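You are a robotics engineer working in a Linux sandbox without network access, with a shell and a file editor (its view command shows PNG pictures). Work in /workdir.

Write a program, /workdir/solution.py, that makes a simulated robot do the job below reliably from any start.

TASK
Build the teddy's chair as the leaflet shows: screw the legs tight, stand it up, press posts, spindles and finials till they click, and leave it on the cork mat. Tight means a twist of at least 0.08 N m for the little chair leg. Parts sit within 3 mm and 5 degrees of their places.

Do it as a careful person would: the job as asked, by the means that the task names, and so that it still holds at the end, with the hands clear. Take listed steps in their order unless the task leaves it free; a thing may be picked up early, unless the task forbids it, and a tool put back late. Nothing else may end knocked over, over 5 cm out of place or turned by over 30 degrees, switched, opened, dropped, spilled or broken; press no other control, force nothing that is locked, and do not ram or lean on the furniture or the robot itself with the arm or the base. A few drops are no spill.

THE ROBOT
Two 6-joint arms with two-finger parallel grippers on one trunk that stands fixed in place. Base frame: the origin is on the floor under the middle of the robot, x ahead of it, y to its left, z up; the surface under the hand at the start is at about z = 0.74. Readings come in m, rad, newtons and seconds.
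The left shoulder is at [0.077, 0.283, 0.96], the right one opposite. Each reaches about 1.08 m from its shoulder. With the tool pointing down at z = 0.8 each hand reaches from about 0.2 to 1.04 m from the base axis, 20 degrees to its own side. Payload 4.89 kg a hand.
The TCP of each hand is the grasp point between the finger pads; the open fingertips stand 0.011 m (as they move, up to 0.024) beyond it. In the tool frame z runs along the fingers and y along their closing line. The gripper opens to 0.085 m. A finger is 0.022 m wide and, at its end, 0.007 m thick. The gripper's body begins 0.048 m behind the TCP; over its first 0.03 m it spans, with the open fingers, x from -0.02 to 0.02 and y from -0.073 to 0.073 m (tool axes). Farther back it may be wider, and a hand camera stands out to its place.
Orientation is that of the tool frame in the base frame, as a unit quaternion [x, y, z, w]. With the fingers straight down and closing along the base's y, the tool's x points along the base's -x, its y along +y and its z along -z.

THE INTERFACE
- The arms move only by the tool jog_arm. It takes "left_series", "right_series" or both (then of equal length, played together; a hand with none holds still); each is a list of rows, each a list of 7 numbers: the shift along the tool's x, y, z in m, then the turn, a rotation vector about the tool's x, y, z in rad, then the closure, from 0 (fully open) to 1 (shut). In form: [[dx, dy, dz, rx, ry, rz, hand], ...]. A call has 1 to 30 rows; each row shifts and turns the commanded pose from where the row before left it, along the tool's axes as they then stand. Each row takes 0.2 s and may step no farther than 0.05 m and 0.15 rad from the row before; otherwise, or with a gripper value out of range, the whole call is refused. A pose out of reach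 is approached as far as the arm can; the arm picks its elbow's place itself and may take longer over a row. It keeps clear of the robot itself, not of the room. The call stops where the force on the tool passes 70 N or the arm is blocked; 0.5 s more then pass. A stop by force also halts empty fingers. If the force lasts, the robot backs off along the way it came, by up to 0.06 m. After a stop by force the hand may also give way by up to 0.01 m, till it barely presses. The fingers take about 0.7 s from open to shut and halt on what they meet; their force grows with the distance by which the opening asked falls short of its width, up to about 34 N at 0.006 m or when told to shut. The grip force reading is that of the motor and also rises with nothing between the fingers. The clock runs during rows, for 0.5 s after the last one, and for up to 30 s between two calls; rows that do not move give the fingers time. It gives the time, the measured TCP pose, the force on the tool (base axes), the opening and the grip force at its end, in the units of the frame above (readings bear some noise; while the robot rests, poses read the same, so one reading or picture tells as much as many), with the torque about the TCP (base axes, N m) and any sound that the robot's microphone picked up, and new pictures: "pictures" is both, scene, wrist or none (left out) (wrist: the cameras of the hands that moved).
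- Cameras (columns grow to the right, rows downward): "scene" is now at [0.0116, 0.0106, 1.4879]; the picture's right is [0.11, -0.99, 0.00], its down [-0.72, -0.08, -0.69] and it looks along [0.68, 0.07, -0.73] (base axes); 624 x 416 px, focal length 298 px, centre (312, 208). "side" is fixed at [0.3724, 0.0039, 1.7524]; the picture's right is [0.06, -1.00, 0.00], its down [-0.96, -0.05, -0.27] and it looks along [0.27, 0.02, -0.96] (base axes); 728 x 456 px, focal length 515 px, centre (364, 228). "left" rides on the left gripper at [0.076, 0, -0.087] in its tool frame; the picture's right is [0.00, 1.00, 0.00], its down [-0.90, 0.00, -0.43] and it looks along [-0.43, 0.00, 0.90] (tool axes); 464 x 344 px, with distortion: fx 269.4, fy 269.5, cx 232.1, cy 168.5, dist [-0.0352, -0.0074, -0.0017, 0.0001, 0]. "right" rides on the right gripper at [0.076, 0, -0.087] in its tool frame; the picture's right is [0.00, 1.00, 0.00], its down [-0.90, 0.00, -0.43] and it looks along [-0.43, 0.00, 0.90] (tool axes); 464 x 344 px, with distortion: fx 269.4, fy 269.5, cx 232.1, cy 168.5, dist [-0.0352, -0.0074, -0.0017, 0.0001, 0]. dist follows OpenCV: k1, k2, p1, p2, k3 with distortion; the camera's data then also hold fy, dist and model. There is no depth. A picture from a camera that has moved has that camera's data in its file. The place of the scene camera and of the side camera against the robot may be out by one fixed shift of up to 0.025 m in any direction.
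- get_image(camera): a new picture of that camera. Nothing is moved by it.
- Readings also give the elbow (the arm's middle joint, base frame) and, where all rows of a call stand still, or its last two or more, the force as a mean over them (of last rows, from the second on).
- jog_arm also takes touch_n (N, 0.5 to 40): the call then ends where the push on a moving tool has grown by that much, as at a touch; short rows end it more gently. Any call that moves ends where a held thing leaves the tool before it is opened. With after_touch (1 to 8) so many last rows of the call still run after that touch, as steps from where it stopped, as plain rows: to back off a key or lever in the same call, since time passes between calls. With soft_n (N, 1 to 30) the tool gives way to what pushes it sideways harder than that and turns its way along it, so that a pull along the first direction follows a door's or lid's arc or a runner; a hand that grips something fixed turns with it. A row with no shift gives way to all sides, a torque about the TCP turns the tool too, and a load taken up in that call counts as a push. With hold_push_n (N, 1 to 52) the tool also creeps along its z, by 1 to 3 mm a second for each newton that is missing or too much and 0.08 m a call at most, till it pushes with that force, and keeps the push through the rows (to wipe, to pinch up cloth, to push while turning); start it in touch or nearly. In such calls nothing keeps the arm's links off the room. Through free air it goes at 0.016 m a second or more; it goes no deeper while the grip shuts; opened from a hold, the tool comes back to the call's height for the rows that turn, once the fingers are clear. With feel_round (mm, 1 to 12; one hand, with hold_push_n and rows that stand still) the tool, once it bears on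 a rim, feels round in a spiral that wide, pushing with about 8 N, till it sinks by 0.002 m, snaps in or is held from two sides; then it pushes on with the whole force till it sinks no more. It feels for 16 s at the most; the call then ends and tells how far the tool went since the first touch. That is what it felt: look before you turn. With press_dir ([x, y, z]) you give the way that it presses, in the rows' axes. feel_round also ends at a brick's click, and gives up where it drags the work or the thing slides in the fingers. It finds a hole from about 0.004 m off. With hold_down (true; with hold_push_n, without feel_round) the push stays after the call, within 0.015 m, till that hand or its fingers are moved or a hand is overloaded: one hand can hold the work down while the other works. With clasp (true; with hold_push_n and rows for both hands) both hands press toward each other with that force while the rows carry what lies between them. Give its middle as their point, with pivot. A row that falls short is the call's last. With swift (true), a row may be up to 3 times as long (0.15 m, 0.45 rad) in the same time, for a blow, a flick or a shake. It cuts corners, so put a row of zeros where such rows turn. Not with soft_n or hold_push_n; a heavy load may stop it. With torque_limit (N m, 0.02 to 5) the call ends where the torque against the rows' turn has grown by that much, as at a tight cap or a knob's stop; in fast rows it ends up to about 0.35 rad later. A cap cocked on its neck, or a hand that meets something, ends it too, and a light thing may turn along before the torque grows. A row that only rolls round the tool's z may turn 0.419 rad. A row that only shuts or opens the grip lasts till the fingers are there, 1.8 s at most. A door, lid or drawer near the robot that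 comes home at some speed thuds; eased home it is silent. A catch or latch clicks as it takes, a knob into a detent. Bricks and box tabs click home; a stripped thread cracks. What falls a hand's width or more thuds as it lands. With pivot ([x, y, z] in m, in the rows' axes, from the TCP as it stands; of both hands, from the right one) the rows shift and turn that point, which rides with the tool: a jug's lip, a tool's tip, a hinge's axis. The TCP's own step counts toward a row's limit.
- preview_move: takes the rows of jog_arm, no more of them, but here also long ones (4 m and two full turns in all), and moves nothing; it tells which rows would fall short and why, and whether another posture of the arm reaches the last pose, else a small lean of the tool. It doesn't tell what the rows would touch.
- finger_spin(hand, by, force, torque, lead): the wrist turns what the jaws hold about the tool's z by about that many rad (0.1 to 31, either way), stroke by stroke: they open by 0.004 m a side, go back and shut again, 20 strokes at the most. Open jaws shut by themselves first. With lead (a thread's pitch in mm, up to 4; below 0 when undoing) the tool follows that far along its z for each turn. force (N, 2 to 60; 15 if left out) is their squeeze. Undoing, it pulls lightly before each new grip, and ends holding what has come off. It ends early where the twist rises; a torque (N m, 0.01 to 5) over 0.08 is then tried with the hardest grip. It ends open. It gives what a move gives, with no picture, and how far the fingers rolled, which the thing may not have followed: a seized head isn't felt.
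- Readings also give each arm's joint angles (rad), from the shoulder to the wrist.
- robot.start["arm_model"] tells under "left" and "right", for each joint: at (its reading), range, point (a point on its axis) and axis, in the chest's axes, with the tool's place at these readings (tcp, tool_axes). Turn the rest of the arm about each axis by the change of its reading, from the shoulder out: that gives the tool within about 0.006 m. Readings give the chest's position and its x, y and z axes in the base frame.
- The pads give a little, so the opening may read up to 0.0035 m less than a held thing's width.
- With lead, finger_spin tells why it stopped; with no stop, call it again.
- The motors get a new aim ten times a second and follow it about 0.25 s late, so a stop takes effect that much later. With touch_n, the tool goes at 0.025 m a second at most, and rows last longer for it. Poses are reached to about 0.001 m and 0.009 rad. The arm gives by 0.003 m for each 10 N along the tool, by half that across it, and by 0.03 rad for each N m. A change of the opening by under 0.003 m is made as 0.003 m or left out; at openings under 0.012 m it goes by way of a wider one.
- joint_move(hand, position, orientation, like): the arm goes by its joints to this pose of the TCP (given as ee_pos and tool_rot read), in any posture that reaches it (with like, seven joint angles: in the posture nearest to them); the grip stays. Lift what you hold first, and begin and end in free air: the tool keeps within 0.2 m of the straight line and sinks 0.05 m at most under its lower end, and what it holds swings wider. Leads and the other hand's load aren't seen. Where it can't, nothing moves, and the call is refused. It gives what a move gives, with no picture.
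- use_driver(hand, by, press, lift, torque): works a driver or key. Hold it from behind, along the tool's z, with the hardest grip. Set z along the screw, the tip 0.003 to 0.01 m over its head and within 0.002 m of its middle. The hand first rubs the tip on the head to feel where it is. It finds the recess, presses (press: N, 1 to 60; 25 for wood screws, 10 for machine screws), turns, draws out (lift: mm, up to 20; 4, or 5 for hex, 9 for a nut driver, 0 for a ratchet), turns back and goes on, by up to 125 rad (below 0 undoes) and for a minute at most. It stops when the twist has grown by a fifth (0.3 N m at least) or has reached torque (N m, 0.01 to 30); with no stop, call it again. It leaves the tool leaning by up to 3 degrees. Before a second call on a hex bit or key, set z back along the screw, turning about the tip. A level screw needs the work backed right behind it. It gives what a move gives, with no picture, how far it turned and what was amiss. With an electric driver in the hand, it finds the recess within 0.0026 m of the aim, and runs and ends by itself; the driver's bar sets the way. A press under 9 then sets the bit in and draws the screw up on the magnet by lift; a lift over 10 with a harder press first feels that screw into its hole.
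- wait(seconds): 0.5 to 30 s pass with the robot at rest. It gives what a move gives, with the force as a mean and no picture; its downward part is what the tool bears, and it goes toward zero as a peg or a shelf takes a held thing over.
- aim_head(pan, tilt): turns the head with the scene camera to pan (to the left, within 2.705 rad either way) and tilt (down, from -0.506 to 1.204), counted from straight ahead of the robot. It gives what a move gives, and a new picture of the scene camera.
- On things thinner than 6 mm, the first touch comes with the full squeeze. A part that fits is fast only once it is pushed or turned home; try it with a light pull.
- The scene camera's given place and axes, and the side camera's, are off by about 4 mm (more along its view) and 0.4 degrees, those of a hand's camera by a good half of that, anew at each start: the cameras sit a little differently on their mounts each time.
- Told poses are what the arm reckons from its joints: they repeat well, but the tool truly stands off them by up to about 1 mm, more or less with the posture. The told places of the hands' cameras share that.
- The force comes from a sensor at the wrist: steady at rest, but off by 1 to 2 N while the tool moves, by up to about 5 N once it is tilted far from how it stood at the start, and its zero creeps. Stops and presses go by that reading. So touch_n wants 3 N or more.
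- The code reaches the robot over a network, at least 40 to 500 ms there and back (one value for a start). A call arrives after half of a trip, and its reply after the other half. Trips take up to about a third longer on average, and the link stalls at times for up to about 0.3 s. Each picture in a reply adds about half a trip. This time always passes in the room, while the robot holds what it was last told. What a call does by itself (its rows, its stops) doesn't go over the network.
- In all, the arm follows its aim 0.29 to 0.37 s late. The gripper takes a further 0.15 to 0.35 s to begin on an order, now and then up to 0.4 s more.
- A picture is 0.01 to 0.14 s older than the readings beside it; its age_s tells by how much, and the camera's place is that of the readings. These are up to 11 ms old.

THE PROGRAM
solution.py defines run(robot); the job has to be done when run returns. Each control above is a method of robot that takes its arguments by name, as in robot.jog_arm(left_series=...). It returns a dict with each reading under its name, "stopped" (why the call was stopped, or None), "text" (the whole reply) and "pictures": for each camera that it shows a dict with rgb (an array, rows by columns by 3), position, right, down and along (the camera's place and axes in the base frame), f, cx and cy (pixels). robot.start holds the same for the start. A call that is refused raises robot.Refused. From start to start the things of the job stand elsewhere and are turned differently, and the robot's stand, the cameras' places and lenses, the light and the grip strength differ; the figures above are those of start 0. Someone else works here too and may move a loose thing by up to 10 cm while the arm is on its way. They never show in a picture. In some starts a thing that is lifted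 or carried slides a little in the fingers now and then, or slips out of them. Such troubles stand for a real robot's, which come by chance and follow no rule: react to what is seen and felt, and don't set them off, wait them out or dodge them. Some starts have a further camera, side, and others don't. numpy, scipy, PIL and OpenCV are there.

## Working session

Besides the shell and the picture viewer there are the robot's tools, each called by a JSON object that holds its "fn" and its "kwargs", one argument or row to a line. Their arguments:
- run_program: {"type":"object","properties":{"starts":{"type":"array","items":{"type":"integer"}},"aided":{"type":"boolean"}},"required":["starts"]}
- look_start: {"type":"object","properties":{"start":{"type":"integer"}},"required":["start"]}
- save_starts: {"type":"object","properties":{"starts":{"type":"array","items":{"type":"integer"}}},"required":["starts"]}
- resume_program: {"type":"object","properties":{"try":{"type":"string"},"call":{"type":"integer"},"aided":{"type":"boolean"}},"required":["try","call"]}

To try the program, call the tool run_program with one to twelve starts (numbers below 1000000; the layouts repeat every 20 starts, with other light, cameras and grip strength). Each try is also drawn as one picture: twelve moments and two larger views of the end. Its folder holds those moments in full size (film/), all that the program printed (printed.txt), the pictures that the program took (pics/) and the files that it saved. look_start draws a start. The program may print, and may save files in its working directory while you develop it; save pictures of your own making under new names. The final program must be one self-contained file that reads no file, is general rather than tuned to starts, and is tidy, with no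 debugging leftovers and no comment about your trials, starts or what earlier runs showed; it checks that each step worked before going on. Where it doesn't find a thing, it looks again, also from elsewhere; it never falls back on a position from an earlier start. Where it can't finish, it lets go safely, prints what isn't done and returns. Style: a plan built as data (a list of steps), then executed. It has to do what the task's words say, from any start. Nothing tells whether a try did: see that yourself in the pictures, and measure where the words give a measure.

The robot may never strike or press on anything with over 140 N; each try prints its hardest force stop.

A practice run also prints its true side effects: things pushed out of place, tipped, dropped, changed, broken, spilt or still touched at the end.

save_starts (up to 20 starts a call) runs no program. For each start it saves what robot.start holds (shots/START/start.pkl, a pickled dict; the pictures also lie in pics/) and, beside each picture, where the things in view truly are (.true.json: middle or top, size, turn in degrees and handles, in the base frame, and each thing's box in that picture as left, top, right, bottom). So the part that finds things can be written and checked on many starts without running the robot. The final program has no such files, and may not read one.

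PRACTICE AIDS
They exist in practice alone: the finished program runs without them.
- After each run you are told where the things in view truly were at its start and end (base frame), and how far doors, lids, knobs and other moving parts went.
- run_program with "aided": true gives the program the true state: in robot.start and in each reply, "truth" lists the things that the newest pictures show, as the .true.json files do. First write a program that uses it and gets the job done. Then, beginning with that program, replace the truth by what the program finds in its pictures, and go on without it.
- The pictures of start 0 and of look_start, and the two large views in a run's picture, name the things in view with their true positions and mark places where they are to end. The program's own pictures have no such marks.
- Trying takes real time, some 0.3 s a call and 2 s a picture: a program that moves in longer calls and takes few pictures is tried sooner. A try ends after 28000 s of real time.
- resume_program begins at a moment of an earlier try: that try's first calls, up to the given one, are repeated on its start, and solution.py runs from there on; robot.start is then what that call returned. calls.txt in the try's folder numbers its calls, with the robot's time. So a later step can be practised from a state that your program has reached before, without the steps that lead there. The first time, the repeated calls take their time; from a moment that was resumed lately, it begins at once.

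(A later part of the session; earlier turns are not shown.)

{"fn": "run_program", "kwargs": {
  "starts": [57,58,59,60,61,62,63,64,65,66,67,68]
}}

```text
start 57: the program ran to its end; ended at 1315 s after 547 calls; force stops 0; side effects: none; picture: runs/053_start57/film.png
truly, at the start (base frame, m): cork mat top [0.656, -0.077, 0.744], turned -74.0 degrees; little chair seat middle [0.656, -0.077, 0.753], turned 106.0 degrees; armrest middle [0.733, 0.177, 0.773], turned -98.0 degrees; armrest middle [0.656, 0.277, 0.773], turned -8.0 degrees; top rail middle [0.58, -0.405, 0.777], turned -90.0 degrees; little chair leg middle [0.79, 0.293, 0.818], turned -98.0 degrees; little chair leg middle [0.781, 0.229, 0.818], turned -98.0 degrees; little chair leg middle [0.726, 0.302, 0.818], turned -98.0 degrees; little chair leg middle [0.716, 0.238, 0.818], turned -98.0 degrees; back post middle [0.76, -0.345, 0.824], turned -90.0 degrees; back post middle [0.76, -0.465, 0.824], turned -90.0 degrees; short arm post middle [0.645, -0.345, 0.789], turned -90.0 degrees; short arm post middle [0.645, -0.465, 0.789], turned -90.0 degrees; back spindle middle [0.703, -0.345, 0.821], turned -90.0 degrees; back spindle middle [0.73, -0.405, 0.821], turned -90.0 degrees; back spindle middle [0.703, -0.465, 0.821], turned -90.0 degrees
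truly, at the end (base frame, m): cork mat top [0.66, -0.078, 0.744], turned -74.0 degrees; little chair seat middle [0.661, -0.083, 0.878], turned 94.0 degrees; armrest middle [0.649, -0.017, 0.952], turned 94.0 degrees; armrest middle [0.659, -0.149, 0.952], turned 94.0 degrees; top rail middle [0.604, -0.087, 1.029], turned 94.0 degrees; little chair leg middle [0.615, -0.038, 0.811], turned -91.0 degrees; little chair leg middle [0.707, -0.128, 0.811], turned -93.0 degrees; little chair leg middle [0.623, -0.134, 0.811], turned -96.0 degrees; little chair leg middle [0.699, -0.032, 0.811], turned 109.0 degrees; back post middle [0.598, -0.022, 0.951], turned -85.0 degrees; back post middle [0.608, -0.153, 0.951], turned -85.0 degrees; short arm post middle [0.691, -0.014, 0.916], turned -175.0 degrees; short arm post middle [0.701, -0.146, 0.916], turned 4.0 degrees; back spindle middle [0.601, -0.056, 0.949], turned 5.0 degrees; back spindle middle [0.606, -0.119, 0.949], turned 5.0 degrees; back spindle middle [0.603, -0.088, 0.949], turned 5.0 degrees
screw in part 1 (leg): the leg did not go in
The chair is built and stands on the mat.

start 58: the program ran to its end; ended at 1638 s after 796 calls; force stops 0; side effects: none; picture: runs/053_start58/film.png
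truly, at the start (base frame, m): cork mat top [0.766, -0.062, 0.744], turned -115.0 degrees; little chair seat middle [0.766, -0.062, 0.753], turned 65.0 degrees; armrest middle [0.748, 0.217, 0.773], turned -120.0 degrees; armrest middle [0.715, 0.339, 0.773], turned -30.0 degrees; top rail middle [0.63, -0.405, 0.777], turned -90.0 degrees; little chair leg middle [0.845, 0.303, 0.818], turned -120.0 degrees; little chair leg middle [0.812, 0.247, 0.818], turned -120.0 degrees; little chair leg middle [0.789, 0.336, 0.818], turned -120.0 degrees; little chair leg middle [0.756, 0.28, 0.818], turned -120.0 degrees; back post middle [0.81, -0.345, 0.824], turned -90.0 degrees; back post middle [0.81, -0.465, 0.824], turned -90.0 degrees; short arm post middle [0.695, -0.345, 0.789], turned -90.0 degrees; short arm post middle [0.695, -0.465, 0.789], turned -90.0 degrees; back spindle middle [0.753, -0.345, 0.821], turned -90.0 degrees; back spindle middle [0.78, -0.405, 0.821], turned -90.0 degrees; back spindle middle [0.753, -0.465, 0.821], turned -90.0 degrees
truly, at the end (base frame, m): cork mat top [0.77, -0.077, 0.744], turned -115.0 degrees; little chair seat middle [0.763, -0.031, 0.878], turned 68.0 degrees; armrest middle [0.781, 0.033, 0.952], turned 68.0 degrees; armrest middle [0.732, -0.089, 0.952], turned 68.0 degrees; top rail middle [0.709, -0.009, 1.029], turned 68.0 degrees; little chair leg middle [0.742, 0.03, 0.811], turned -121.0 degrees; little chair leg middle [0.784, -0.091, 0.811], turned -122.0 degrees; little chair leg middle [0.706, -0.059, 0.811], turned -120.0 degrees; little chair leg middle [0.82, -0.002, 0.811], turned -119.0 degrees; back post middle [0.734, 0.052, 0.951], turned -112.0 degrees; back post middle [0.684, -0.07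, 0.951], turned -113.0 degrees; short arm post middle [0.82, 0.017, 0.916], turned 158.0 degrees; short arm post middle [0.77, -0.105, 0.916], turned -22.0 degrees; back spindle middle [0.721, 0.021, 0.949], turned -20.0 degrees; back spindle middle [0.697, -0.038, 0.949], turned -25.0 degrees; back spindle middle [0.709, -0.009, 0.949], turned -22.0 degrees
press in part 5 (back post): the back post did not click
press in part 5 (back post): the back post did not click
press in part 5 (back post): the back post did not click
press in part 5 (back post): the back post did not click
press in part 5 (back post): the back post did not click
press in part 5 (back post): the back post did not click
press in part 5 (back post): the back post did not click
press in part 5 (back post): the back post did not click
press in part 5 (back post): the back post did not click
press in part 5 (back post): the back post did not click
press in part 5 (back post): the back post did not click
press in part 5 (back post): the back post did not click
The chair is built and stands on the mat.

start 59: the program ran to its end; ended at 1169 s after 520 calls; force stops 0; side effects: none; picture: runs/053_start59/film.png
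truly, at the start (base frame, m): cork mat top [0.739, 0.045, 0.744], turned -66.0 degrees; little chair seat middle [0.739, 0.045, 0.753], turned 114.0 degrees; armrest middle [0.746, 0.311, 0.773], turned -99.0 degrees; armrest middle [0.67, 0.412, 0.773], turned -9.0 degrees; top rail middle [0.63, -0.305, 0.777], turned -90.0 degrees; little chair leg middle [0.804, 0.427, 0.818], turned -99.0 degrees; little chair leg middle [0.794, 0.363, 0.818], turned -99.0 degrees; little chair leg middle [0.739, 0.437, 0.818], turned -99.0 degrees; little chair leg middle [0.73, 0.372, 0.818], turned -99.0 degrees; back post middle [0.81, -0.245, 0.824], turned -90.0 degrees; back post middle [0.81, -0.365, 0.824], turned -90.0 degrees; short arm post middle [0.695, -0.245, 0.789], turned -90.0 degrees; short arm post middle [0.695, -0.365, 0.789], turned -90.0 degrees; back spindle middle [0.753, -0.245, 0.821], turned -90.0 degrees; back spindle middle [0.78, -0.305, 0.821], turned -90.0 degrees; back spindle middle [0.753, -0.365, 0.821], turned -90.0 degrees
truly, at the end (base frame, m): cork mat top [0.741, 0.045, 0.744], turned -66.0 degrees; little chair seat middle [0.741, 0.025, 0.878], turned 93.0 degrees; armrest middle [0.732, 0.091, 0.952], turned 93.0 degrees; armrest middle [0.737, -0.041, 0.952], turned 93.0 degrees; top rail middle [0.683, 0.023, 1.029], turned 92.0 degrees; little chair leg middle [0.697, 0.071, 0.811], turned -94.0 degrees; little chair leg middle [0.786, -0.02, 0.811], turned -95.0 degrees; little chair leg middle [0.702, -0.024, 0.811], turned -95.0 degrees; little chair leg middle [0.781, 0.075, 0.811], turned -96.0 degrees; back post middle [0.68, 0.089, 0.951], turned -87.0 degrees; back post middle [0.687, -0.043, 0.951], turned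 -87.0 degrees; short arm post middle [0.773, 0.093, 0.916], turned -177.0 degrees; short arm post middle [0.78, -0.039, 0.916], turned 3.0 degrees; back spindle middle [0.682, 0.055, 0.949], turned 3.0 degrees; back spindle middle [0.685, -0.009, 0.949], turned 3.0 degrees; back spindle middle [0.683, 0.023, 0.949], turned 3.0 degrees
The chair is built and stands on the mat.

start 60: the program ran to its end; ended at 1474 s after 685 calls; force stops 0; side effects: none; picture: runs/053_start60/film.png
truly, at the start (base frame, m): cork mat top [0.718, 0.102, 0.744], turned -110.0 degrees; little chair seat middle [0.718, 0.102, 0.753], turned 70.0 degrees; armrest middle [0.729, 0.32, 0.773], turned -90.0 degrees; armrest middle [0.64, 0.408, 0.773], turned 0.0 degrees; top rail middle [0.58, -0.255, 0.777], turned -90.0 degrees; little chair leg middle [0.769, 0.443, 0.818], turned -90.0 degrees; little chair leg middle [0.769, 0.378, 0.818], turned -90.0 degrees; little chair leg middle [0.704, 0.443, 0.818], turned -90.0 degrees; little chair leg middle [0.704, 0.378, 0.818], turned -90.0 degrees; back post middle [0.76, -0.195, 0.824], turned -90.0 degrees; back post middle [0.76, -0.315, 0.824], turned -90.0 degrees; short arm post middle [0.645, -0.195, 0.789], turned -90.0 degrees; short arm post middle [0.645, -0.315, 0.789], turned -90.0 degrees; back spindle middle [0.703, -0.195, 0.821], turned -90.0 degrees; back spindle middle [0.73, -0.255, 0.821], turned -90.0 degrees; back spindle middle [0.703, -0.315, 0.821], turned -90.0 degrees
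truly, at the end (base frame, m): cork mat top [0.72, 0.103, 0.744], turned -110.0 degrees; little chair seat middle [0.684, 0.078, 0.878], turned 71.0 degrees; armrest middle [0.699, 0.143, 0.952], turned 72.0 degrees; armrest middle [0.657, 0.018, 0.952], turned 72.0 degrees; top rail middle [0.629, 0.097, 1.029], turned 71.0 degrees; little chair leg middle [0.66, 0.137, 0.811], turned -118.0 degrees; little chair leg middle [0.709, 0.019, 0.811], turned -114.0 degrees; little chair leg middle [0.629, 0.046, 0.811], turned -116.0 degrees; little chair leg middle [0.74, 0.11, 0.811], turned -117.0 degrees; back post middle [0.651, 0.159, 0.951], turned -108.0 degrees; back post middle [0.608, 0.034, 0.951], turned -109.0 degrees; short arm post middle [0.739, 0.13, 0.916], turned 11.0 degrees; short arm post middle [0.697, 0.005, 0.916], turned 100.0 degrees; back spindle middle [0.64, 0.127, 0.949], turned -18.0 degrees; back spindle middle [0.619, 0.066, 0.949], turned -19.0 degrees; back spindle middle [0.63, 0.097, 0.949], turned -19.0 degrees
screw in part 3 (leg): the leg did not go in
screw in part 4 (leg): the leg did not go in
press in part 7 (short post): the right hand lost what it held
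press in part 8 (short post): the right hand lost what it held
The chair is built and stands on the mat.

start 61: the program ran to its end; ended at 1173 s after 556 calls; force stops 0; side effects: none; picture: runs/053_start61/film.png
truly, at the start (base frame, m): cork mat top [0.69, -0.13, 0.744], turned -79.0 degrees; little chair seat middle [0.69, -0.13, 0.753], turned 101.0 degrees; armrest middle [0.765, 0.149, 0.773], turned -95.0 degrees; armrest middle [0.683, 0.244, 0.773], turned -5.0 degrees; top rail middle [0.63, -0.455, 0.777], turned -90.0 degrees; little chair leg middle [0.815, 0.268, 0.818], turned -95.0 degrees; little chair leg middle [0.81, 0.203, 0.818], turned -95.0 degrees; little chair leg middle [0.751, 0.274, 0.818], turned -95.0 degrees; little chair leg middle [0.745, 0.209, 0.818], turned -95.0 degrees; back post middle [0.81, -0.395, 0.824], turned -90.0 degrees; back post middle [0.81, -0.515, 0.824], turned -90.0 degrees; short arm post middle [0.695, -0.395, 0.789], turned -90.0 degrees; short arm post middle [0.695, -0.515, 0.789], turned -90.0 degrees; back spindle middle [0.753, -0.395, 0.821], turned -90.0 degrees; back spindle middle [0.78, -0.455, 0.821], turned -90.0 degrees; back spindle middle [0.753, -0.515, 0.821], turned -90.0 degrees
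truly, at the end (base frame, m): cork mat top [0.692, -0.131, 0.744], turned -79.0 degrees; little chair seat middle [0.688, -0.112, 0.878], turned 58.0 degrees; armrest middle [0.718, -0.052, 0.952], turned 58.0 degrees; armrest middle [0.647, -0.165, 0.952], turned 58.0 degrees; top rail middle [0.638, -0.082, 1.029], turned 58.0 degrees; little chair leg middle [0.678, -0.049, 0.811], turned -131.0 degrees; little chair leg middle [0.698, -0.175, 0.811], turned -132.0 degrees; little chair leg middle [0.626, -0.131, 0.811], turned -129.0 degrees; little chair leg middle [0.749, -0.094, 0.811], turned -133.0 degrees; back post middle [0.674, -0.026, 0.951], turned -122.0 degrees; back post middle [0.603, -0.137, 0.951], turned -123.0 degrees; short arm post middle [0.752, -0.075, 0.916], turned 148.0 degrees; short arm post middle [0.682, -0.187, 0.916], turned -32.0 degrees; back spindle middle [0.656, -0.054, 0.949], turned -32.0 degrees; back spindle middle [0.621, -0.108, 0.949], turned -32.0 degrees; back spindle middle [0.638, -0.081, 0.949], turned -32.0 degrees
screw in part 2 (leg): the leg did not go in
press in part 11 (spindle): the spindle did not go in
The chair is built and stands on the mat.

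start 62: the program ran to its end; ended at 1090 s after 517 calls; force stops 0; side effects: none; picture: runs/053_start62/film.png
truly, at the start (base frame, m): cork mat top [0.692, -0.154, 0.744], turned -91.0 degrees; little chair seat middle [0.692, -0.154, 0.753], turned 89.0 degrees; armrest middle [0.692, 0.119, 0.773], turned -92.0 degrees; armrest middle [0.605, 0.211, 0.773], turned -2.0 degrees; top rail middle [0.58, -0.455, 0.777], turned -90.0 degrees; little chair leg middle [0.736, 0.241, 0.818], turned -92.0 degrees; little chair leg middle [0.734, 0.176, 0.818], turned -92.0 degrees; little chair leg middle [0.671, 0.243, 0.818], turned -92.0 degrees; little chair leg middle [0.669, 0.178, 0.818], turned -92.0 degrees; back post middle [0.76, -0.395, 0.824], turned -90.0 degrees; back post middle [0.76, -0.515, 0.824], turned -90.0 degrees; short arm post middle [0.645, -0.395, 0.789], turned -90.0 degrees; short arm post middle [0.645, -0.515, 0.789], turned -90.0 degrees; back spindle middle [0.703, -0.395, 0.821], turned -90.0 degrees; back spindle middle [0.73, -0.455, 0.821], turned -90.0 degrees; back spindle middle [0.703, -0.515, 0.821], turned -90.0 degrees
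truly, at the end (base frame, m): cork mat top [0.694, -0.155, 0.744], turned -91.0 degrees; little chair seat middle [0.683, -0.128, 0.878], turned 55.0 degrees; armrest middle [0.716, -0.07, 0.952], turned 55.0 degrees; armrest middle [0.64, -0.178, 0.952], turned 55.0 degrees; top rail middle [0.635, -0.096, 1.029], turned 55.0 degrees; little chair leg middle [0.676, -0.065, 0.811], turned -132.0 degrees; little chair leg middle [0.689, -0.192, 0.811], turned -133.0 degrees; little chair leg middle [0.621, -0.143, 0.811], turned -134.0 degrees; little chair leg middle [0.745, -0.113, 0.811], turned -134.0 degrees; back post middle [0.673, -0.041, 0.951], turned -125.0 degrees; back post middle [0.597, -0.149, 0.951], turned -125.0 degrees; short arm post middle [0.749, -0.094, 0.916], turned 145.0 degrees; short arm post middle [0.673, -0.202, 0.916], turned -35.0 degrees; back spindle middle [0.654, -0.069, 0.949], turned -35.0 degrees; back spindle middle [0.617, -0.121, 0.949], turned -35.0 degrees; back spindle middle [0.635, -0.095, 0.949], turned -35.0 degrees
The chair is built and stands on the mat.

start 63: the program ran to its end; ended at 1230 s after 555 calls; force stops 0; side effects: none; picture: runs/053_start63/film.png
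truly, at the start (base frame, m): cork mat top [0.656, 0.018, 0.744], turned -77.0 degrees; little chair seat middle [0.656, 0.018, 0.753], turned 103.0 degrees; armrest middle [0.759, 0.29, 0.773], turned -64.0 degrees; armrest middle [0.64, 0.33, 0.773], turned 26.0 degrees; top rail middle [0.58, -0.305, 0.777], turned -90.0 degrees; little chair leg middle [0.741, 0.418, 0.818], turned -64.0 degrees; little chair leg middle [0.769, 0.36, 0.818], turned -64.0 degrees; little chair leg middle [0.682, 0.39, 0.818], turned -64.0 degrees; little chair leg middle [0.711, 0.331, 0.818], turned -64.0 degrees; back post middle [0.76, -0.245, 0.824], turned -90.0 degrees; back post middle [0.76, -0.365, 0.824], turned -90.0 degrees; short arm post middle [0.645, -0.245, 0.789], turned -90.0 degrees; short arm post middle [0.645, -0.365, 0.789], turned -90.0 degrees; back spindle middle [0.703, -0.245, 0.821], turned -90.0 degrees; back spindle middle [0.73, -0.305, 0.821], turned -90.0 degrees; back spindle middle [0.703, -0.365, 0.821], turned -90.0 degrees
truly, at the end (base frame, m): cork mat top [0.658, 0.018, 0.744], turned -77.0 degrees; little chair seat middle [0.656, 0.019, 0.878], turned 95.0 degrees; armrest middle [0.643, 0.083, 0.952], turned 95.0 degrees; armrest middle [0.655, -0.047, 0.952], turned 95.0 degrees; top rail middle [0.599, 0.013, 1.029], turned 95.0 degrees; little chair leg middle [0.61, 0.063, 0.811], turned -94.0 degrees; little chair leg middle [0.703, -0.026, 0.811], turned -91.0 degrees; little chair leg middle [0.619, -0.033, 0.811], turned -91.0 degrees; little chair leg middle [0.694, 0.07, 0.811], turned -95.0 degrees; back post middle [0.593, 0.079, 0.951], turned -85.0 degrees; back post middle [0.605, -0.052, 0.951], turned -85.0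 degrees; short arm post middle [0.685, 0.087, 0.916], turned -175.0 degrees; short arm post middle [0.697, -0.044, 0.916], turned 5.0 degrees; back spindle middle [0.596, 0.045, 0.949], turned 5.0 degrees; back spindle middle [0.602, -0.018, 0.949], turned 6.0 degrees; back spindle middle [0.599, 0.013, 0.949], turned 5.0 degrees
screw in part 4 (leg): the leg did not go in
press in part 13 (spindle): the spindle did not go in
put on part 14 (top rail): the top rail did not go in
The chair is built and stands on the mat.

start 64: the program ran to its end; ended at 1672 s after 697 calls; force stops 0; side effects: none; picture: runs/053_start64/film.png
truly, at the start (base frame, m): cork mat top [0.757, -0.058, 0.744], turned -112.0 degrees; little chair seat middle [0.757, -0.058, 0.753], turned 68.0 degrees; armrest middle [0.759, 0.193, 0.773], turned -85.0 degrees; armrest middle [0.661, 0.273, 0.773], turned 5.0 degrees; top rail middle [0.63, -0.405, 0.777], turned -90.0 degrees; little chair leg middle [0.787, 0.319, 0.818], turned -85.0 degrees; little chair leg middle [0.793, 0.255, 0.818], turned -85.0 degrees; little chair leg middle [0.722, 0.313, 0.818], turned -85.0 degrees; little chair leg middle [0.728, 0.248, 0.818], turned -85.0 degrees; back post middle [0.81, -0.345, 0.824], turned -90.0 degrees; back post middle [0.81, -0.465, 0.824], turned -90.0 degrees; short arm post middle [0.695, -0.345, 0.789], turned -90.0 degrees; short arm post middle [0.695, -0.465, 0.789], turned -90.0 degrees; back spindle middle [0.753, -0.345, 0.821], turned -90.0 degrees; back spindle middle [0.78, -0.405, 0.821], turned -90.0 degrees; back spindle middle [0.753, -0.465, 0.821], turned -90.0 degrees
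truly, at the end (base frame, m): cork mat top [0.759, -0.058, 0.744], turned -112.0 degrees; little chair seat middle [0.757, -0.033, 0.878], turned 60.0 degrees; armrest middle [0.785, 0.028, 0.952], turned 60.0 degrees; armrest middle [0.719, -0.087, 0.952], turned 60.0 degrees; top rail middle [0.708, -0.004, 1.029], turned 60.0 degrees; little chair leg middle [0.745, 0.029, 0.811], turned -125.0 degrees; little chair leg middle [0.77, -0.096, 0.811], turned -126.0 degrees; little chair leg middle [0.697, -0.054, 0.811], turned -127.0 degrees; little chair leg middle [0.818, -0.013, 0.811], turned -129.0 degrees; back post middle [0.74, 0.053, 0.951], turned -120.0 degrees; back post middle [0.674, -0.061, 0.951], turned -120.0 degrees; short arm post middle [0.821, 0.006, 0.916], turned 150.0 degrees; short arm post middle [0.755, -0.108, 0.916], turned -30.0 degrees; back spindle middle [0.723, 0.023, 0.949], turned -30.0 degrees; back spindle middle [0.691, -0.032, 0.949], turned -30.0 degrees; back spindle middle [0.707, -0.004, 0.949], turned -30.0 degrees
screw in part 2 (leg): the leg did not go in
put on part 14 (top rail): the top rail did not go in
put on part 14 (top rail): the top rail did not go in
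put on part 14 (top rail): the hand did not get a good hold of the top rail
The chair is built and stands on the mat.

start 65: the program ran to its end; ended at 1102 s after 521 calls; force stops 0; side effects: none; picture: runs/053_start65/film.png
truly, at the start (base frame, m): cork mat top [0.766, 0.034, 0.744], turned -111.0 degrees; little chair seat middle [0.766, 0.034, 0.753], turned 69.0 degrees; armrest middle [0.769, 0.294, 0.773], turned -74.0 degrees; armrest middle [0.659, 0.354, 0.773], turned 16.0 degrees; top rail middle [0.63, -0.305, 0.777], turned -90.0 degrees; little chair leg middle [0.774, 0.423, 0.818], turned -74.0 degrees; little chair leg middle [0.792, 0.361, 0.818], turned -74.0 degrees; little chair leg middle [0.712, 0.405, 0.818], turned -74.0 degrees; little chair leg middle [0.729, 0.343, 0.818], turned -74.0 degrees; back post middle [0.81, -0.245, 0.824], turned -90.0 degrees; back post middle [0.81, -0.365, 0.824], turned -90.0 degrees; short arm post middle [0.695, -0.245, 0.789], turned -90.0 degrees; short arm post middle [0.695, -0.365, 0.789], turned -90.0 degrees; back spindle middle [0.753, -0.245, 0.821], turned -90.0 degrees; back spindle middle [0.78, -0.305, 0.821], turned -90.0 degrees; back spindle middle [0.753, -0.365, 0.821], turned -90.0 degrees
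truly, at the end (base frame, m): cork mat top [0.767, 0.034, 0.744], turned -111.0 degrees; little chair seat middle [0.74, 0.009, 0.878], turned 69.0 degrees; armrest middle [0.757, 0.073, 0.952], turned 69.0 degrees; armrest middle [0.709, -0.05, 0.952], turned 68.0 degrees; top rail middle [0.685, 0.031, 1.029], turned 68.0 degrees; little chair leg middle [0.718, 0.069, 0.811], turned -119.0 degrees; little chair leg middle [0.761, -0.051, 0.811], turned -120.0 degrees; little chair leg middle [0.683, -0.02, 0.811], turned -121.0 degrees; little chair leg middle [0.796, 0.039, 0.811], turned -121.0 degrees; back post middle [0.71, 0.092, 0.951], turned -110.0 degrees; back post middle [0.661, -0.031, 0.951], turned -112.0 degrees; short arm post middle [0.796, 0.058, 0.916], turned 158.0 degrees; short arm post middle [0.748, -0.065, 0.916], turned -22.0 degrees; back spindle middle [0.697, 0.06, 0.949], turned -21.0 degrees; back spindle middle [0.674, 0.001, 0.949], turned -21.0 degrees; back spindle middle [0.686, 0.03, 0.949], turned -19.0 degrees
The chair is built and stands on the mat.

start 66: the program ran to its end; ended at 1467 s after 637 calls; force stops 0; side effects: none; picture: runs/053_start66/film.png
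truly, at the start (base frame, m): cork mat top [0.664, -0.036, 0.744], turned -106.0 degrees; little chair seat middle [0.664, -0.036, 0.753], turned 74.0 degrees; armrest middle [0.739, 0.224, 0.773], turned -92.0 degrees; armrest middle [0.653, 0.316, 0.773], turned -2.0 degrees; top rail middle [0.58, -0.355, 0.777], turned -90.0 degrees; little chair leg middle [0.784, 0.346, 0.818], turned -92.0 degrees; little chair leg middle [0.782, 0.281, 0.818], turned -92.0 degrees; little chair leg middle [0.719, 0.348, 0.818], turned -92.0 degrees; little chair leg middle [0.717, 0.283, 0.818], turned -92.0 degrees; back post middle [0.76, -0.295, 0.824], turned -90.0 degrees; back post middle [0.76, -0.415, 0.824], turned -90.0 degrees; short arm post middle [0.645, -0.295, 0.789], turned -90.0 degrees; short arm post middle [0.645, -0.415, 0.789], turned -90.0 degrees; back spindle middle [0.703, -0.295, 0.821], turned -90.0 degrees; back spindle middle [0.73, -0.355, 0.821], turned -90.0 degrees; back spindle middle [0.703, -0.415, 0.821], turned -90.0 degrees
truly, at the end (base frame, m): cork mat top [0.666, -0.036, 0.744], turned -107.0 degrees; little chair seat middle [0.668, -0.036, 0.878], turned 74.0 degrees; armrest middle [0.679, 0.03, 0.952], turned 74.0 degrees; armrest middle [0.643, -0.097, 0.952], turned 74.0 degrees; top rail middle [0.611, -0.019, 1.029], turned -106.0 degrees; little chair leg middle [0.64, 0.022, 0.811], turned -117.0 degrees; little chair leg middle [0.695, -0.094, 0.811], turned -119.0 degrees; little chair leg middle [0.614, -0.071, 0.811], turned -113.0 degrees; little chair leg middle [0.721, -0.001, 0.811], turned -119.0 degrees; back post middle [0.63, 0.043, 0.951], turned -105.0 degrees; back post middle [0.594, -0.084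, 0.951], turned -106.0 degrees; short arm post middle [0.719, 0.018, 0.916], turned 164.0 degrees; short arm post middle [0.683, -0.109, 0.916], turned -16.0 degrees; back spindle middle [0.621, 0.011, 0.949], turned -16.0 degrees; back spindle middle [0.603, -0.051, 0.949], turned -16.0 degrees; back spindle middle [0.612, -0.02, 0.949], turned -16.0 degrees
put on part 14 (top rail): the hand did not get a good hold of the top rail
The chair is built and stands on the mat.

start 67: the program ran to its end; ended at 1131 s after 530 calls; force stops 0; side effects: none; picture: runs/053_start67/film.png
truly, at the start (base frame, m): cork mat top [0.76, -0.009, 0.744], turned -109.0 degrees; little chair seat middle [0.76, -0.009, 0.753], turned 71.0 degrees; armrest middle [0.802, 0.271, 0.773], turned -94.0 degrees; armrest middle [0.718, 0.365, 0.773], turned -4.0 degrees; top rail middle [0.68, -0.305, 0.777], turned -90.0 degrees; little chair leg middle [0.85, 0.391, 0.818], turned -94.0 degrees; little chair leg middle [0.845, 0.326, 0.818], turned -94.0 degrees; little chair leg middle [0.785, 0.396, 0.818], turned -94.0 degrees; little chair leg middle [0.781, 0.331, 0.818], turned -94.0 degrees; back post middle [0.86, -0.245, 0.824], turned -90.0 degrees; back post middle [0.86, -0.365, 0.824], turned -90.0 degrees; short arm post middle [0.745, -0.245, 0.789], turned -90.0 degrees; short arm post middle [0.745, -0.365, 0.789], turned -90.0 degrees; back spindle middle [0.803, -0.245, 0.821], turned -90.0 degrees; back spindle middle [0.83, -0.305, 0.821], turned -90.0 degrees; back spindle middle [0.803, -0.365, 0.821], turned -90.0 degrees
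truly, at the end (base frame, m): cork mat top [0.762, -0.009, 0.744], turned -109.0 degrees; little chair seat middle [0.755, -0.019, 0.878], turned 69.0 degrees; armrest middle [0.772, 0.045, 0.952], turned 69.0 degrees; armrest middle [0.725, -0.078, 0.952], turned 69.0 degrees; top rail middle [0.701, 0.001, 1.029], turned 69.0 degrees; little chair leg middle [0.733, 0.041, 0.811], turned -120.0 degrees; little chair leg middle [0.777, -0.079, 0.811], turned -122.0 degrees; little chair leg middle [0.699, -0.049, 0.811], turned -118.0 degrees; little chair leg middle [0.812, 0.011, 0.811], turned -121.0 degrees; back post middle [0.725, 0.063, 0.951], turned -111.0 degrees; back post middle [0.677, -0.06, 0.951], turned -111.0 degrees; short arm post middle [0.811, 0.03, 0.916], turned 159.0 degrees; short arm post middle [0.764, -0.093, 0.916], turned -21.0 degrees; back spindle middle [0.712, 0.032, 0.949], turned -21.0 degrees; back spindle middle [0.69, -0.028, 0.949], turned -21.0 degrees; back spindle middle [0.701, 0.002, 0.949], turned -21.0 degrees
The chair is built and stands on the mat.

start 68: the program ran to its end; ended at 1324 s after 554 calls; force stops 0; side effects: none; picture: runs/053_start68/film.png
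truly, at the start (base frame, m): cork mat top [0.744, -0.089, 0.744], turned -73.0 degrees; little chair seat middle [0.744, -0.089, 0.753], turned 107.0 degrees; armrest middle [0.778, 0.192, 0.773], turned -98.0 degrees; armrest middle [0.7, 0.292, 0.773], turned -8.0 degrees; top rail middle [0.63, -0.405, 0.777], turned -90.0 degrees; little chair leg middle [0.834, 0.309, 0.818], turned -98.0 degrees; little chair leg middle [0.825, 0.244, 0.818], turned -98.0 degrees; little chair leg middle [0.769, 0.317, 0.818], turned -98.0 degrees; little chair leg middle [0.761, 0.253, 0.818], turned -98.0 degrees; back post middle [0.81, -0.345, 0.824], turned -90.0 degrees; back post middle [0.81, -0.465, 0.824], turned -90.0 degrees; short arm post middle [0.695, -0.345, 0.789], turned -90.0 degrees; short arm post middle [0.695, -0.465, 0.789], turned -90.0 degrees; back spindle middle [0.753, -0.345, 0.821], turned -90.0 degrees; back spindle middle [0.78, -0.405, 0.821], turned -90.0 degrees; back spindle middle [0.753, -0.465, 0.821], turned -90.0 degrees
truly, at the end (base frame, m): cork mat top [0.746, -0.088, 0.744], turned -73.0 degrees; little chair seat middle [0.736, -0.068, 0.878], turned 55.0 degrees; armrest middle [0.768, -0.009, 0.952], turned 55.0 degrees; armrest middle [0.693, -0.118, 0.952], turned 56.0 degrees; top rail middle [0.689, -0.035, 1.029], turned 55.0 degrees; little chair leg middle [0.729, -0.005, 0.811], turned -132.0 degrees; little chair leg middle [0.744, -0.131, 0.811], turned -130.0 degrees; little chair leg middle [0.674, -0.083, 0.811], turned -132.0 degrees; little chair leg middle [0.798, -0.052, 0.811], turned -134.0 degrees; back post middle [0.726, 0.019, 0.951], turned -125.0 degrees; back post middle [0.651, -0.089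, 0.951], turned -125.0 degrees; short arm post middle [0.803, -0.033, 0.916], turned 146.0 degrees; short arm post middle [0.728, -0.142, 0.916], turned -35.0 degrees; back spindle middle [0.707, -0.009, 0.949], turned -34.0 degrees; back spindle middle [0.67, -0.061, 0.949], turned -34.0 degrees; back spindle middle [0.689, -0.035, 0.949], turned -34.0 degrees
screw in part 2 (leg): the leg did not go in
The chair is built and stands on the mat.
```

```bash
cd /workdir && md5sum solution.py && ls runs/053_start58 runs/053_start58/film && ls runs/053_start58/pics | wc -l && head -c 1500 runs/053_start58/calls.txt && echo && grep -n -i -c "click\|snap" runs/053_start*/calls.txt
```

```text
1e735c29d4f092d66e75d5fbe53ea831  solution.py
runs/053_start58:
calls.txt
film
film.png
pics
printed.txt
solution.py

runs/053_start58/film:
00_0s.png
01_68s.png
02_113s.png
03_179s.png
04_256s.png
05_393s.png
06_548s.png
07_798s.png
08_932s.png
09_1147s.png
10_1342s.png
11_1638s.png
158
1 2.6 s jog_arm
2 4.6 s jog_arm
3 5.8 s aim_head
4 12.3 s jog_arm
5 14.2 s jog_arm
6 24.0 s jog_arm
7 25.1 s jog_arm
8 27.6 s jog_arm
9 28.7 s jog_arm
10 32.7 s jog_arm
11 33.7 s jog_arm
12 37.8 s jog_arm
13 38.8 s jog_arm
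14 41.4 s jog_arm
15 42.4 s jog_arm
16 49.9 s jog_arm
17 50.9 s jog_arm
18 53.8 s jog_arm
19 57.4 s jog_arm
20 58.4 s jog_arm
21 68.1 s jog_arm
22 69.2 s jog_arm
23 71.6 s jog_arm
24 72.8 s jog_arm
25 76.8 s jog_arm
26 77.9 s jog_arm
27 81.9 s jog_arm
28 83.0 s jog_arm
29 85.5 s jog_arm
30 86.6 s jog_arm
31 93.4 s jog_arm
32 94.4 s jog_arm
33 97.1 s jog_arm
34 98.1 s jog_arm
35 99.3 s jog_arm
36 103.8 s jog_arm
37 104.8 s jog_arm
38 106.3 s jog_arm
39 108.2 s jog_arm
40 112.7 s jog_arm
41 113.7 s jog_arm
42 115.0 s jog_arm
43 120.0 s jog_arm
44 122.6 s jog_arm
45 125.0 s jog_arm
46 126.9 s jog_arm
47 130.7 s jog_arm
48 131.8 s jog_arm
49 132.8 s jog_arm
50 133.8 s jog_arm
51 135.2 s jog_arm
52 139.3 s jog_arm
53 141.3 s jog_arm
54 145.2 s jog_arm
55 146.3 s jog_arm
56 147.3 s jog_arm
57 148.3 s jog_arm
58 149.9 s jog_arm
59 154.6 s jog_arm
60 156.2 s jog_arm
61 160.1 s jog_arm
62 161.1 s jog_arm
63 162.1 s jog_arm
64 163.1 s jog_arm
65 164.2 s jog_arm
66 165.6 s jog_arm
67 169.6 s jog_arm
68 171.3 s jog_arm
69 175.2 s jog_arm
70 176.2 s jog_arm
71 177.2 s jog_arm
72 178.2 s jog_arm
73 179.2 s jog_arm
74 180.7 s jog_arm
75 186.7 s jog_arm
76 188.1 s jog_arm
77 189.9 s jog_arm
78 195.8 s jog_arm
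79 196.8 s jog_arm
80 198.1 s jog_arm
81 202.5 s jog_arm
82 203.
runs/053_start57/calls.txt:0
runs/053_start58/calls.txt:0
runs/053_start59/calls.txt:0
runs/053_start60/calls.txt:0
runs/053_start61/calls.txt:0
runs/053_start62/calls.txt:0
runs/053_start63/calls.txt:0
runs/053_start64/calls.txt:0
runs/053_start65/calls.txt:0
runs/053_start66/calls.txt:0
runs/053_start67/calls.txt:0
runs/053_start68/calls.txt:0
```

View /workdir/runs/053_start58/film.png

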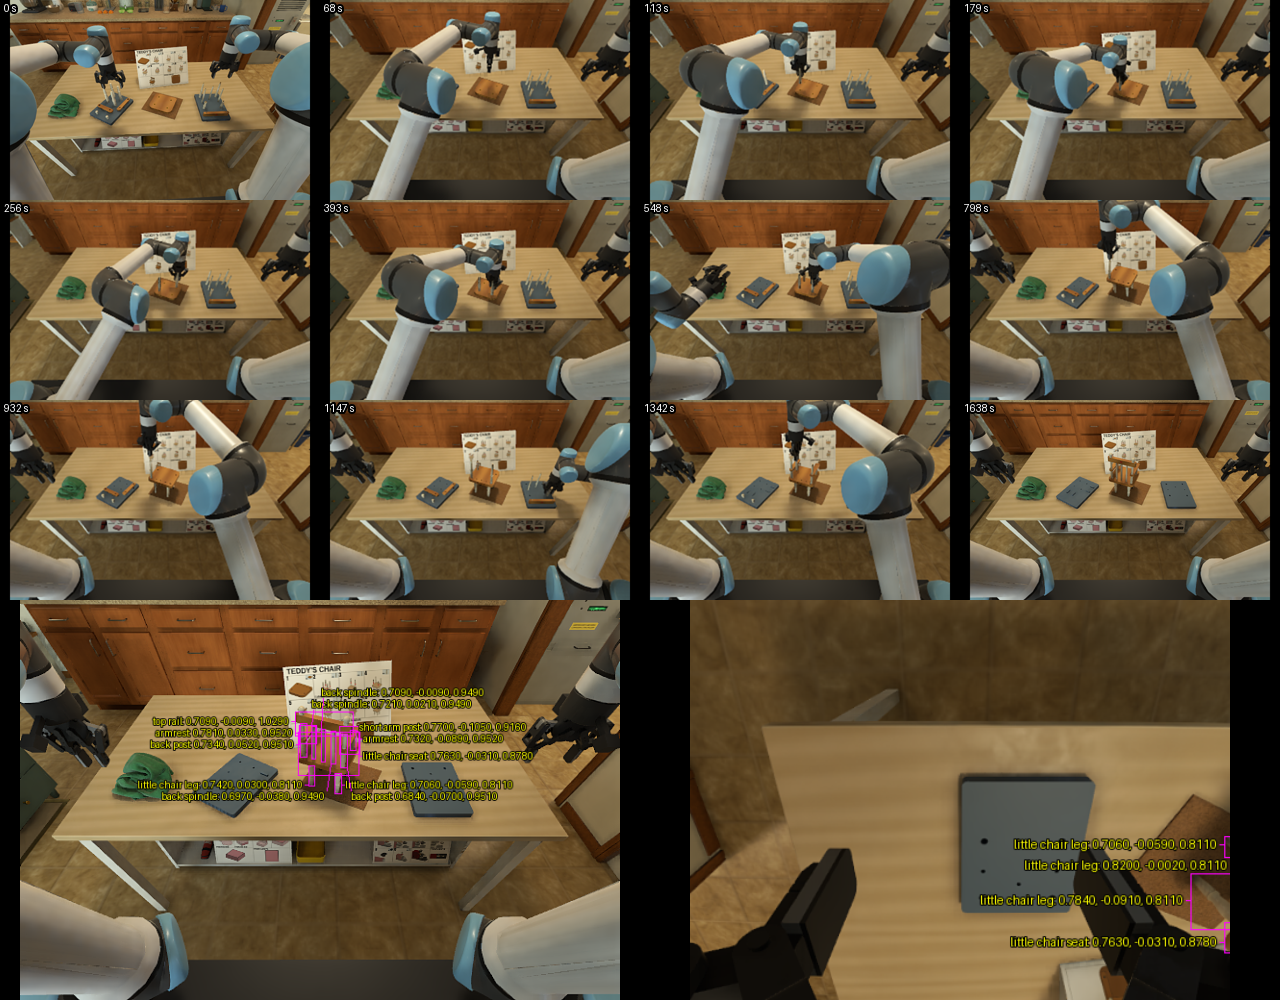

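```bash
cd /workdir && ls -l --time-style=full-iso runs/053_start*/film.png | awk '{print $6,$7,$9}'; cat runs/053_start58/printed.txt; ls runs/053_start58/pics | grep png | tr '\n' ' '; echo; awk '$2>560 && $2<1130' runs/053_start58/calls.txt | awk '{printf "%s:%s%s ", $1,$2,($4=="jog_arm"?"":"("$4")")}'
```

```text
1970-01-01 00:00:00.000000000 runs/053_start57/film.png
1970-01-01 00:00:00.000000000 runs/053_start58/film.png
1970-01-01 00:00:00.000000000 runs/053_start59/film.png
1970-01-01 00:00:00.000000000 runs/053_start60/film.png
1970-01-01 00:00:00.000000000 runs/053_start61/film.png
1970-01-01 00:00:00.000000000 runs/053_start62/film.png
1970-01-01 00:00:00.000000000 runs/053_start63/film.png
1970-01-01 00:00:00.000000000 runs/053_start64/film.png
1970-01-01 00:00:00.000000000 runs/053_start65/film.png
1970-01-01 00:00:00.000000000 runs/053_start66/film.png
1970-01-01 00:00:00.000000000 runs/053_start67/film.png
1970-01-01 00:00:00.000000000 runs/053_start68/film.png
press in part 5 (back post): the back post did not click
press in part 5 (back post): the back post did not click
press in part 5 (back post): the back post did not click
press in part 5 (back post): the back post did not click
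press in part 5 (back post): the back post did not click
press in part 5 (back post): the back post did not click
press in part 5 (back post): the back post did not click
press in part 5 (back post): the back post did not click
press in part 5 (back post): the back post did not click
press in part 5 (back post): the back post did not click
press in part 5 (back post): the back post did not click
press in part 5 (back post): the back post did not click
The chair is built and stands on the mat.
000_left.png 000_right.png 000_scene.png 000_side.png 003_scene.png 006_right.png 009_right.png 011_right.png 014_right.png 017_right.png 019_right.png 022_right.png 026_left.png 029_left.png 031_left.png 034_left.png 037_left.png 039_left.png 042_left.png 044_left.png 054_left.png 101_left.png 114_left.png 122_left.png 174_left.png 181_left.png 223_left.png 230_left.png 270_right.png 272_right.png 274_right.png 300_right.png 303_right.png 305_right.png 307_right.png 314_right.png 327_right.png 346_right.png 365_right.png 384_right.png 404_right.png 424_right.png 443_right.png 461_right.png 481_right.png 500_right.png 518_right.png 537_right.png 555_right.png 573_right.png 579_right.png 592_right.png 598_right.png 608_right.png 617_right.png 629_left.png 636_left.png 641_left.png 668_left.png 677_left.png 681_left.png 702_right.png 709_right.png 723_right.png 734_right.png 741_right.png 755_right.png 767_right.png 773_right.png 784_right.png 797_right.png 803_right.png 816_left.png 822_left.png 835_left.png 841_left.png 851_left.png 854_right.png 856_right.png 
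242:560.7 243:562.6 244:564.2 245:566.0 246:570.3 247:571.7 248:572.7 249:574.4 250:579.2 251:580.6 252:583.0 253:584.7 254:586.5 255:589.9 256:593.4(joint_move) 257:597.8 258:599.7 259:613.2 260:614.3 261:616.0 262:617.0 263:620.4 264:622.3 265:623.5 266:628.1 267:629.1 268:630.8 269:632.6 270:638.6 271:639.7 272:641.1 273:646.3 274:649.9 275:651.9 276:653.9 277:655.2 278:656.4 279:657.4 280:658.9 281:660.7 282:662.6 283:663.6 284:665.5 285:666.7 286:669.3 287:671.3 288:673.3 289:675.4 290:677.4 291:679.4 292:681.0 293:682.2 294:683.2 295:684.7 296:686.4(wait) 297:688.1(wait) 298:690.0 299:691.6 300:692.8 301:693.9 302:695.8 303:696.8 304:699.4 305:701.4 306:703.4 307:705.5 308:707.6 309:709.6 310:711.1 311:712.3 312:713.4 313:714.8 314:716.6(wait) 315:718.3(wait) 316:719.8 317:721.4 318:723.0 319:724.1 320:726.1 321:727.1 322:728.1 323:730.7 324:732.8 325:734.8 326:736.8 327:738.9 328:740.9 329:742.3 330:743.5 331:744.6 332:746.0 333:747.8(wait) 334:749.5(wait) 335:751.1 336:752.9 337:754.5 338:755.5 339:757.4 340:758.5 341:759.5 342:762.2 343:764.2 344:766.3 345:768.4 346:770.4 347:772.2 348:773.6 349:774.9 350:775.9 351:777.4 352:779.2(wait) 353:780.9(wait) 354:782.3 355:783.9 356:785.8 357:786.8 358:788.8 359:789.9 360:790.9 361:793.6 362:795.7 363:797.7 364:799.7 365:801.8 366:803.8 367:805.2 368:806.4 369:807.7 370:809.1 371:810.8(wait) 372:812.5(wait) 373:814.0 374:815.6 375:817.5 376:818.5 377:820.4 378:821.4 379:824.1 380:826.1 381:828.2 382:830.2 383:832.3 384:834.3 385:835.8 386:837.0 387:838.1 388:839.5 389:841.3(wait) 390:843.1(wait) 391:844.5 392:846.1 393:848.1 394:849.1 395:851.0 396:852.0 397:854.7 398:856.7 399:858.7 400:860.8 401:862.8 402:864.9 403:866.3 404:867.6 405:868.6 406:870.0 407:871.8(wait) 408:873.5(wait) 409:875.0 410:876.6 411:878.3 412:879.3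 413:881.2 414:882.2 415:883.2 416:885.6 417:887.7 418:889.7 419:891.7 420:893.7 421:895.8 422:897.2 423:898.5 424:899.5 425:901.0 426:902.7(wait) 427:904.4(wait) 428:905.8 429:907.5 430:909.1 431:910.1 432:912.0 433:913.0 434:915.5 435:917.5 436:919.6 437:921.6 438:923.6 439:925.6 440:927.1 441:928.3 442:929.3 443:930.7 444:932.5(wait) 445:934.2(wait) 446:935.6 447:937.2 448:939.0 449:940.1 450:942.0 451:943.0 452:945.5 453:947.6 454:949.6 455:951.6 456:953.6 457:955.4 458:956.9 459:958.1 460:959.1 461:960.5 462:962.2(wait) 463:964.0(wait) 464:965.4 465:967.0 466:968.9 467:969.9 468:971.8 469:972.9 470:975.5 471:977.5 472:979.5 473:981.6 474:983.6 475:985.7 476:987.1 477:988.3 478:989.4 479:990.9 480:992.6(wait) 481:994.3(wait) 482:995.7 483:997.4 484:999.0 485:1000.1 486:1001.9 487:1002.9 488:1005.6 489:1007.7 490:1009.7 491:1011.7 492:1013.7 493:1015.8 494:1017.3 495:1018.5 496:1019.5 497:1020.9 498:1022.6(wait) 499:1024.3(wait) 500:1025.8 501:1027.4 502:1029.0 503:1030.1 504:1032.0 505:1033.0 506:1034.0 507:1035.3 508:1036.3 509:1038.9 510:1041.0 511:1043.0 512:1045.0 513:1047.1 514:1048.9 515:1050.4 516:1051.6 517:1052.6 518:1054.0 519:1058.6 520:1059.6 521:1060.8 522:1065.4 523:1066.9 524:1068.7 525:1075.7 526:1076.7 527:1078.0 528:1083.2 529:1086.8 530:1089.0 531:1091.0 532:1092.4 533:1093.4 534:1094.4 535:1095.8 536:1097.5 537:1101.7 538:1102.8 539:1104.0 540:1107.8 541:1109.3 542:1111.1 543:1116.5 544:1117.5 545:1119.0 546:1123.1 547:1126.8 548:1128.8 
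```

```bash
cd /workdir && cat dev/rs.sh dev/build.sh; cat dev/devtools.py | head -120
```

```text
#!/bin/bash
# rs.sh run view index last : builds a resume from the state saved with a view
cd /workdir
python3 - "$@" <<'P'
import sys,pickle
r,n,i,last=sys.argv[1],*map(int,sys.argv[2:5])
d=pickle.load(open(f'runs/{r}/v{n:04d}.pkl','rb'))
open('tmp/state.txt','w').write(repr((n,i,d['state'])))
open('tmp/t.py','w').write(f'DEV["last"]={last}\n')
P
bash dev/build.sh tmp/state.txt tmp/t.py
#!/bin/bash
# build.sh [statefile] [tail.py]
cd /workdir
{ cat dev/p[0-9]*.py dev/devtools.py; if [ -n "$1" ]; then echo "STATE = $(cat $1)"; else echo "STATE = None"; fi; [ -n "$2" ] && cat $2; } > solution.py
python3 -m py_compile solution.py && echo built


import pickle, time
np.set_printoptions(precision=2, suppress=True, linewidth=250, legacy="1.25")
DEV = {"job": None, "calls": 0, "truth": [], "t0": time.time()}
_print = print
def note(*a): _print(*a, file=open("log.txt", "a"))
def print(*a, **k):
    _print(*a, **k)
    if not k: note(*a)
def log(*a):
    j = DEV["job"]
    note(f"#{DEV['calls']} t={j.body.readings['time_s']}", *a)
def trace(*a):
    print(f"#{DEV['calls']}", *a, file=open("trace.txt", "a"))
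def _c(t): return np.array(t.get("centre", t.get("top")))
def truth(arm=None, wide=False):
    j = DEV["job"]
    if "truth" not in j.body.robot.start: return
    if arm is not None:
        f = arm.tool @ arm.held; sh = arm.load.kind.shape
        c = f([0, 0, (sh.top + sh.bottom + (8 * MM if arm.load.kind is RAIL else 0)) / 2])
        near = [t for t in DEV["truth"] if np.linalg.norm(_c(t) - c) < 0.04 and t["name"].split()[-1] == arm.load.kind.name.split()[-1]]
        seat = [t for t in DEV["truth"] if "seat" in t["name"]]
        note("    TRUEHELD", [((_c(t) - c) @ arm.tool.axes / MM, t.get("tilt")) for t in near], "seat", [((_c(t) - j.seat.origin) / MM, round(wrap(t["yaw"] + 90 - j.seat.yaw, 180), 1), t.get("tilt")) for t in seat])
        return
    r = j.body.do("get_image", camera="scene")
    c = j.seat.origin
    note("    TRUE", [(t["name"].split()[-1], [int(round(v*1000)) for v in _c(t)], t["yaw"], t.get("tilt")) for t in r["truth"] if wide or (np.hypot(*(_c(t)-c)[:2]) < 0.15 and (j.parts[-1].fitted or t["name"].split()[-1] in ("seat", "mat")))])
_do = Body.do
def _counted(self, control, **kw):
    DEV["calls"] += 1
    r = _do(self, control, **kw)
    if r.get("truth"): DEV["truth"] = r["truth"]
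    for l in r["text"].split("\n"):
        if any(w in l.lower() for w in ("sound", "click", "thud", "crack", "heard", "slid", "left the")): log("TEXT", l[:200])
    return r
Body.do = _counted
_look = Arm.look
def _saved(self, *a, **k):
    v = _look(self, *a, **k)
    pickle.dump({"side": self.side, "picture": self.body.readings["pictures"][self.side], "tool": (self.tool.origin, self.tool.axes), "mount": (self.mount.origin, self.mount.axes), "opening": self.opening, "truth": DEV["truth"], "tag": DEV.get("tag"), "state": _state()}, open(f"v{DEV['calls']:04d}.pkl", "wb"))
    return v
Arm.look = _saved
def _plain(x):
    if isinstance(x, Frame): return ("F", x.origin.tolist(), x.axes.tolist())
    if isinstance(x, np.ndarray): return ("A", x.tolist())
    if isinstance(x, Part): return ("P", DEV["job"].parts.index(x))
    if isinstance(x, dict): return {k: _plain(v) for k, v in x.items()}
    if isinstance(x, list): return [_plain(v) for v in x]
    if isinstance(x, (np.floating, np.integer, np.bool_)): return x.item()
    return x
def _back(x):
    if isinstance(x, tuple) and x and x[0] == "F": return Frame(x[1], x[2])
    if isinstance(x, tuple) and x and x[0] == "A": return np.array(x[1])
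    if isinstance(x, tuple) and x and x[0] == "P": return DEV["job"].parts[x[1]]
    if isinstance(x, dict): return {k: _back(v) for k, v in x.items()}
    if isinstance(x, list): return [_back(v) for v in x]
    return x
def _true_of(part, near=None):
    j = DEV["job"]
    word = {"short post": "arm post"}.get(part.kind.name, part.kind.name)
    T = [t for t in DEV["truth"] if word in t["name"]]
    others = [j.frame_of(p)(p.kind.shape.centre) for p in j.parts if p.kind is part.kind and p is not part]
    return [t for t in T if all(np.linalg.norm(_c(t) - o) > 0.012 for o in others)]
def true_part(part, frame):
    if "truth" not in DEV["job"].body.robot.start: return
    if frame is None:
        DEV["job"].body.do("get_image", camera="scene")
        T = _true_of(part) or DEV.get("seen", {}).get(part.kind.name, [])
        if T: note("    TRUELOST", DEV["job"].parts.index(part), T[0])
        return
    c = frame(part.kind.shape.centre + UP * 4 * MM * (part.kind is RAIL))
    note("    TRUEPART", [((_c(t) - c) / MM, t["yaw"], t.get("tilt")) for t in _true_of(part) if np.linalg.norm(_c(t) - c) < 0.05], "mine", c / MM, frame.axes @ part.kind.lengthwise, round(frame.tilt))
_suspects, _about = Finder.suspects, Finder.look_about
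def _tagged_suspects(self, part):
    DEV["hunting"], DEV["seen"] = part, {}
    try: return _suspects(self, part)
    finally: DEV["hunting"] = None
def _tagged_about(self, arm, place):
    part = DEV.get("hunting")
    DEV["tag"] = ("wide", self.parts.index(part)) if part else None
    try:
        v = _about(self, arm, place)
        if part and _true_of(part): DEV["seen"][part.kind.name] = _true_of(part)
        return v
    finally: DEV["tag"] = None
Finder.suspects, Finder.look_about = _tagged_suspects, _tagged_about
_carry, _move = Bench.carry, Arm.move
def _carrying(self, arm, target):
    DEV["carrying"] = arm
    try: _carry(self, arm, target)
    finally: DEV["carrying"] = None
def _dropping(self, *stops, **kw):
    """DEV["drops"]: part index -> share of the way to the chair at which the hand lets go"""
    j = DEV["job"]; k = j.parts.index(self.load) if self.load else None
    if DEV.get("carrying") is not self or k not in DEV.get("drops", {}): return _move(self, *stops, **kw)
    share = DEV["drops"].pop(k)
    stops = [self.tool, *stops]
    rows = sum((self.rows(a, b) for a, b in zip(stops, stops[1:])), [])
    n = min(len(rows), int(share * (len(rows) + 1)))
    opened = 1 - (self.opening + 0.012) / 0.085
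    rows = (rows + [self.row()] * 4)[:n + 4]
    rows = rows[:max(n - 1, 0)] + [r[:6] + [opened] for r in rows[max(n - 1, 0):]]
    log("INJECT", k, share, n)
    if len(rows) > 30: self.body.do("jog_arm", **{self.side + "_series": rows[:-20]}); rows = rows[-20:]
    self.body.do("jog_arm", **{self.side + "_series": rows})
    self.body.do("jog_arm", **{self.side + "_series": [self.row()[:6] + [opened]] * 4})
    self.body.do("jog_arm", **{self.side + "_series": [self.row()]})
    raise Trouble("DEV drop")
Bench.carry, Arm.move = _carrying, _dropping
_pick, _grip, _hold = Handler.pick, Arm.grip, Arm.take_hold
def _sliding_pick(self, part):
    """DEV["slides"]: part index -> mm by which the hand takes the rod too high"""
    DEV["slide"] = DEV.get("slides", {}).pop(self.parts.index(part), 0) * MM
    try: _pick(self, part)
    finally: DEV["slide"] = 0
def _sliding_grip(self, opening):
    if DEV.get("slide") and opening == 0:
        self.slide(UP * DEV["slide"], 0.01); log("INJECT slide", DEV["slide"])
```

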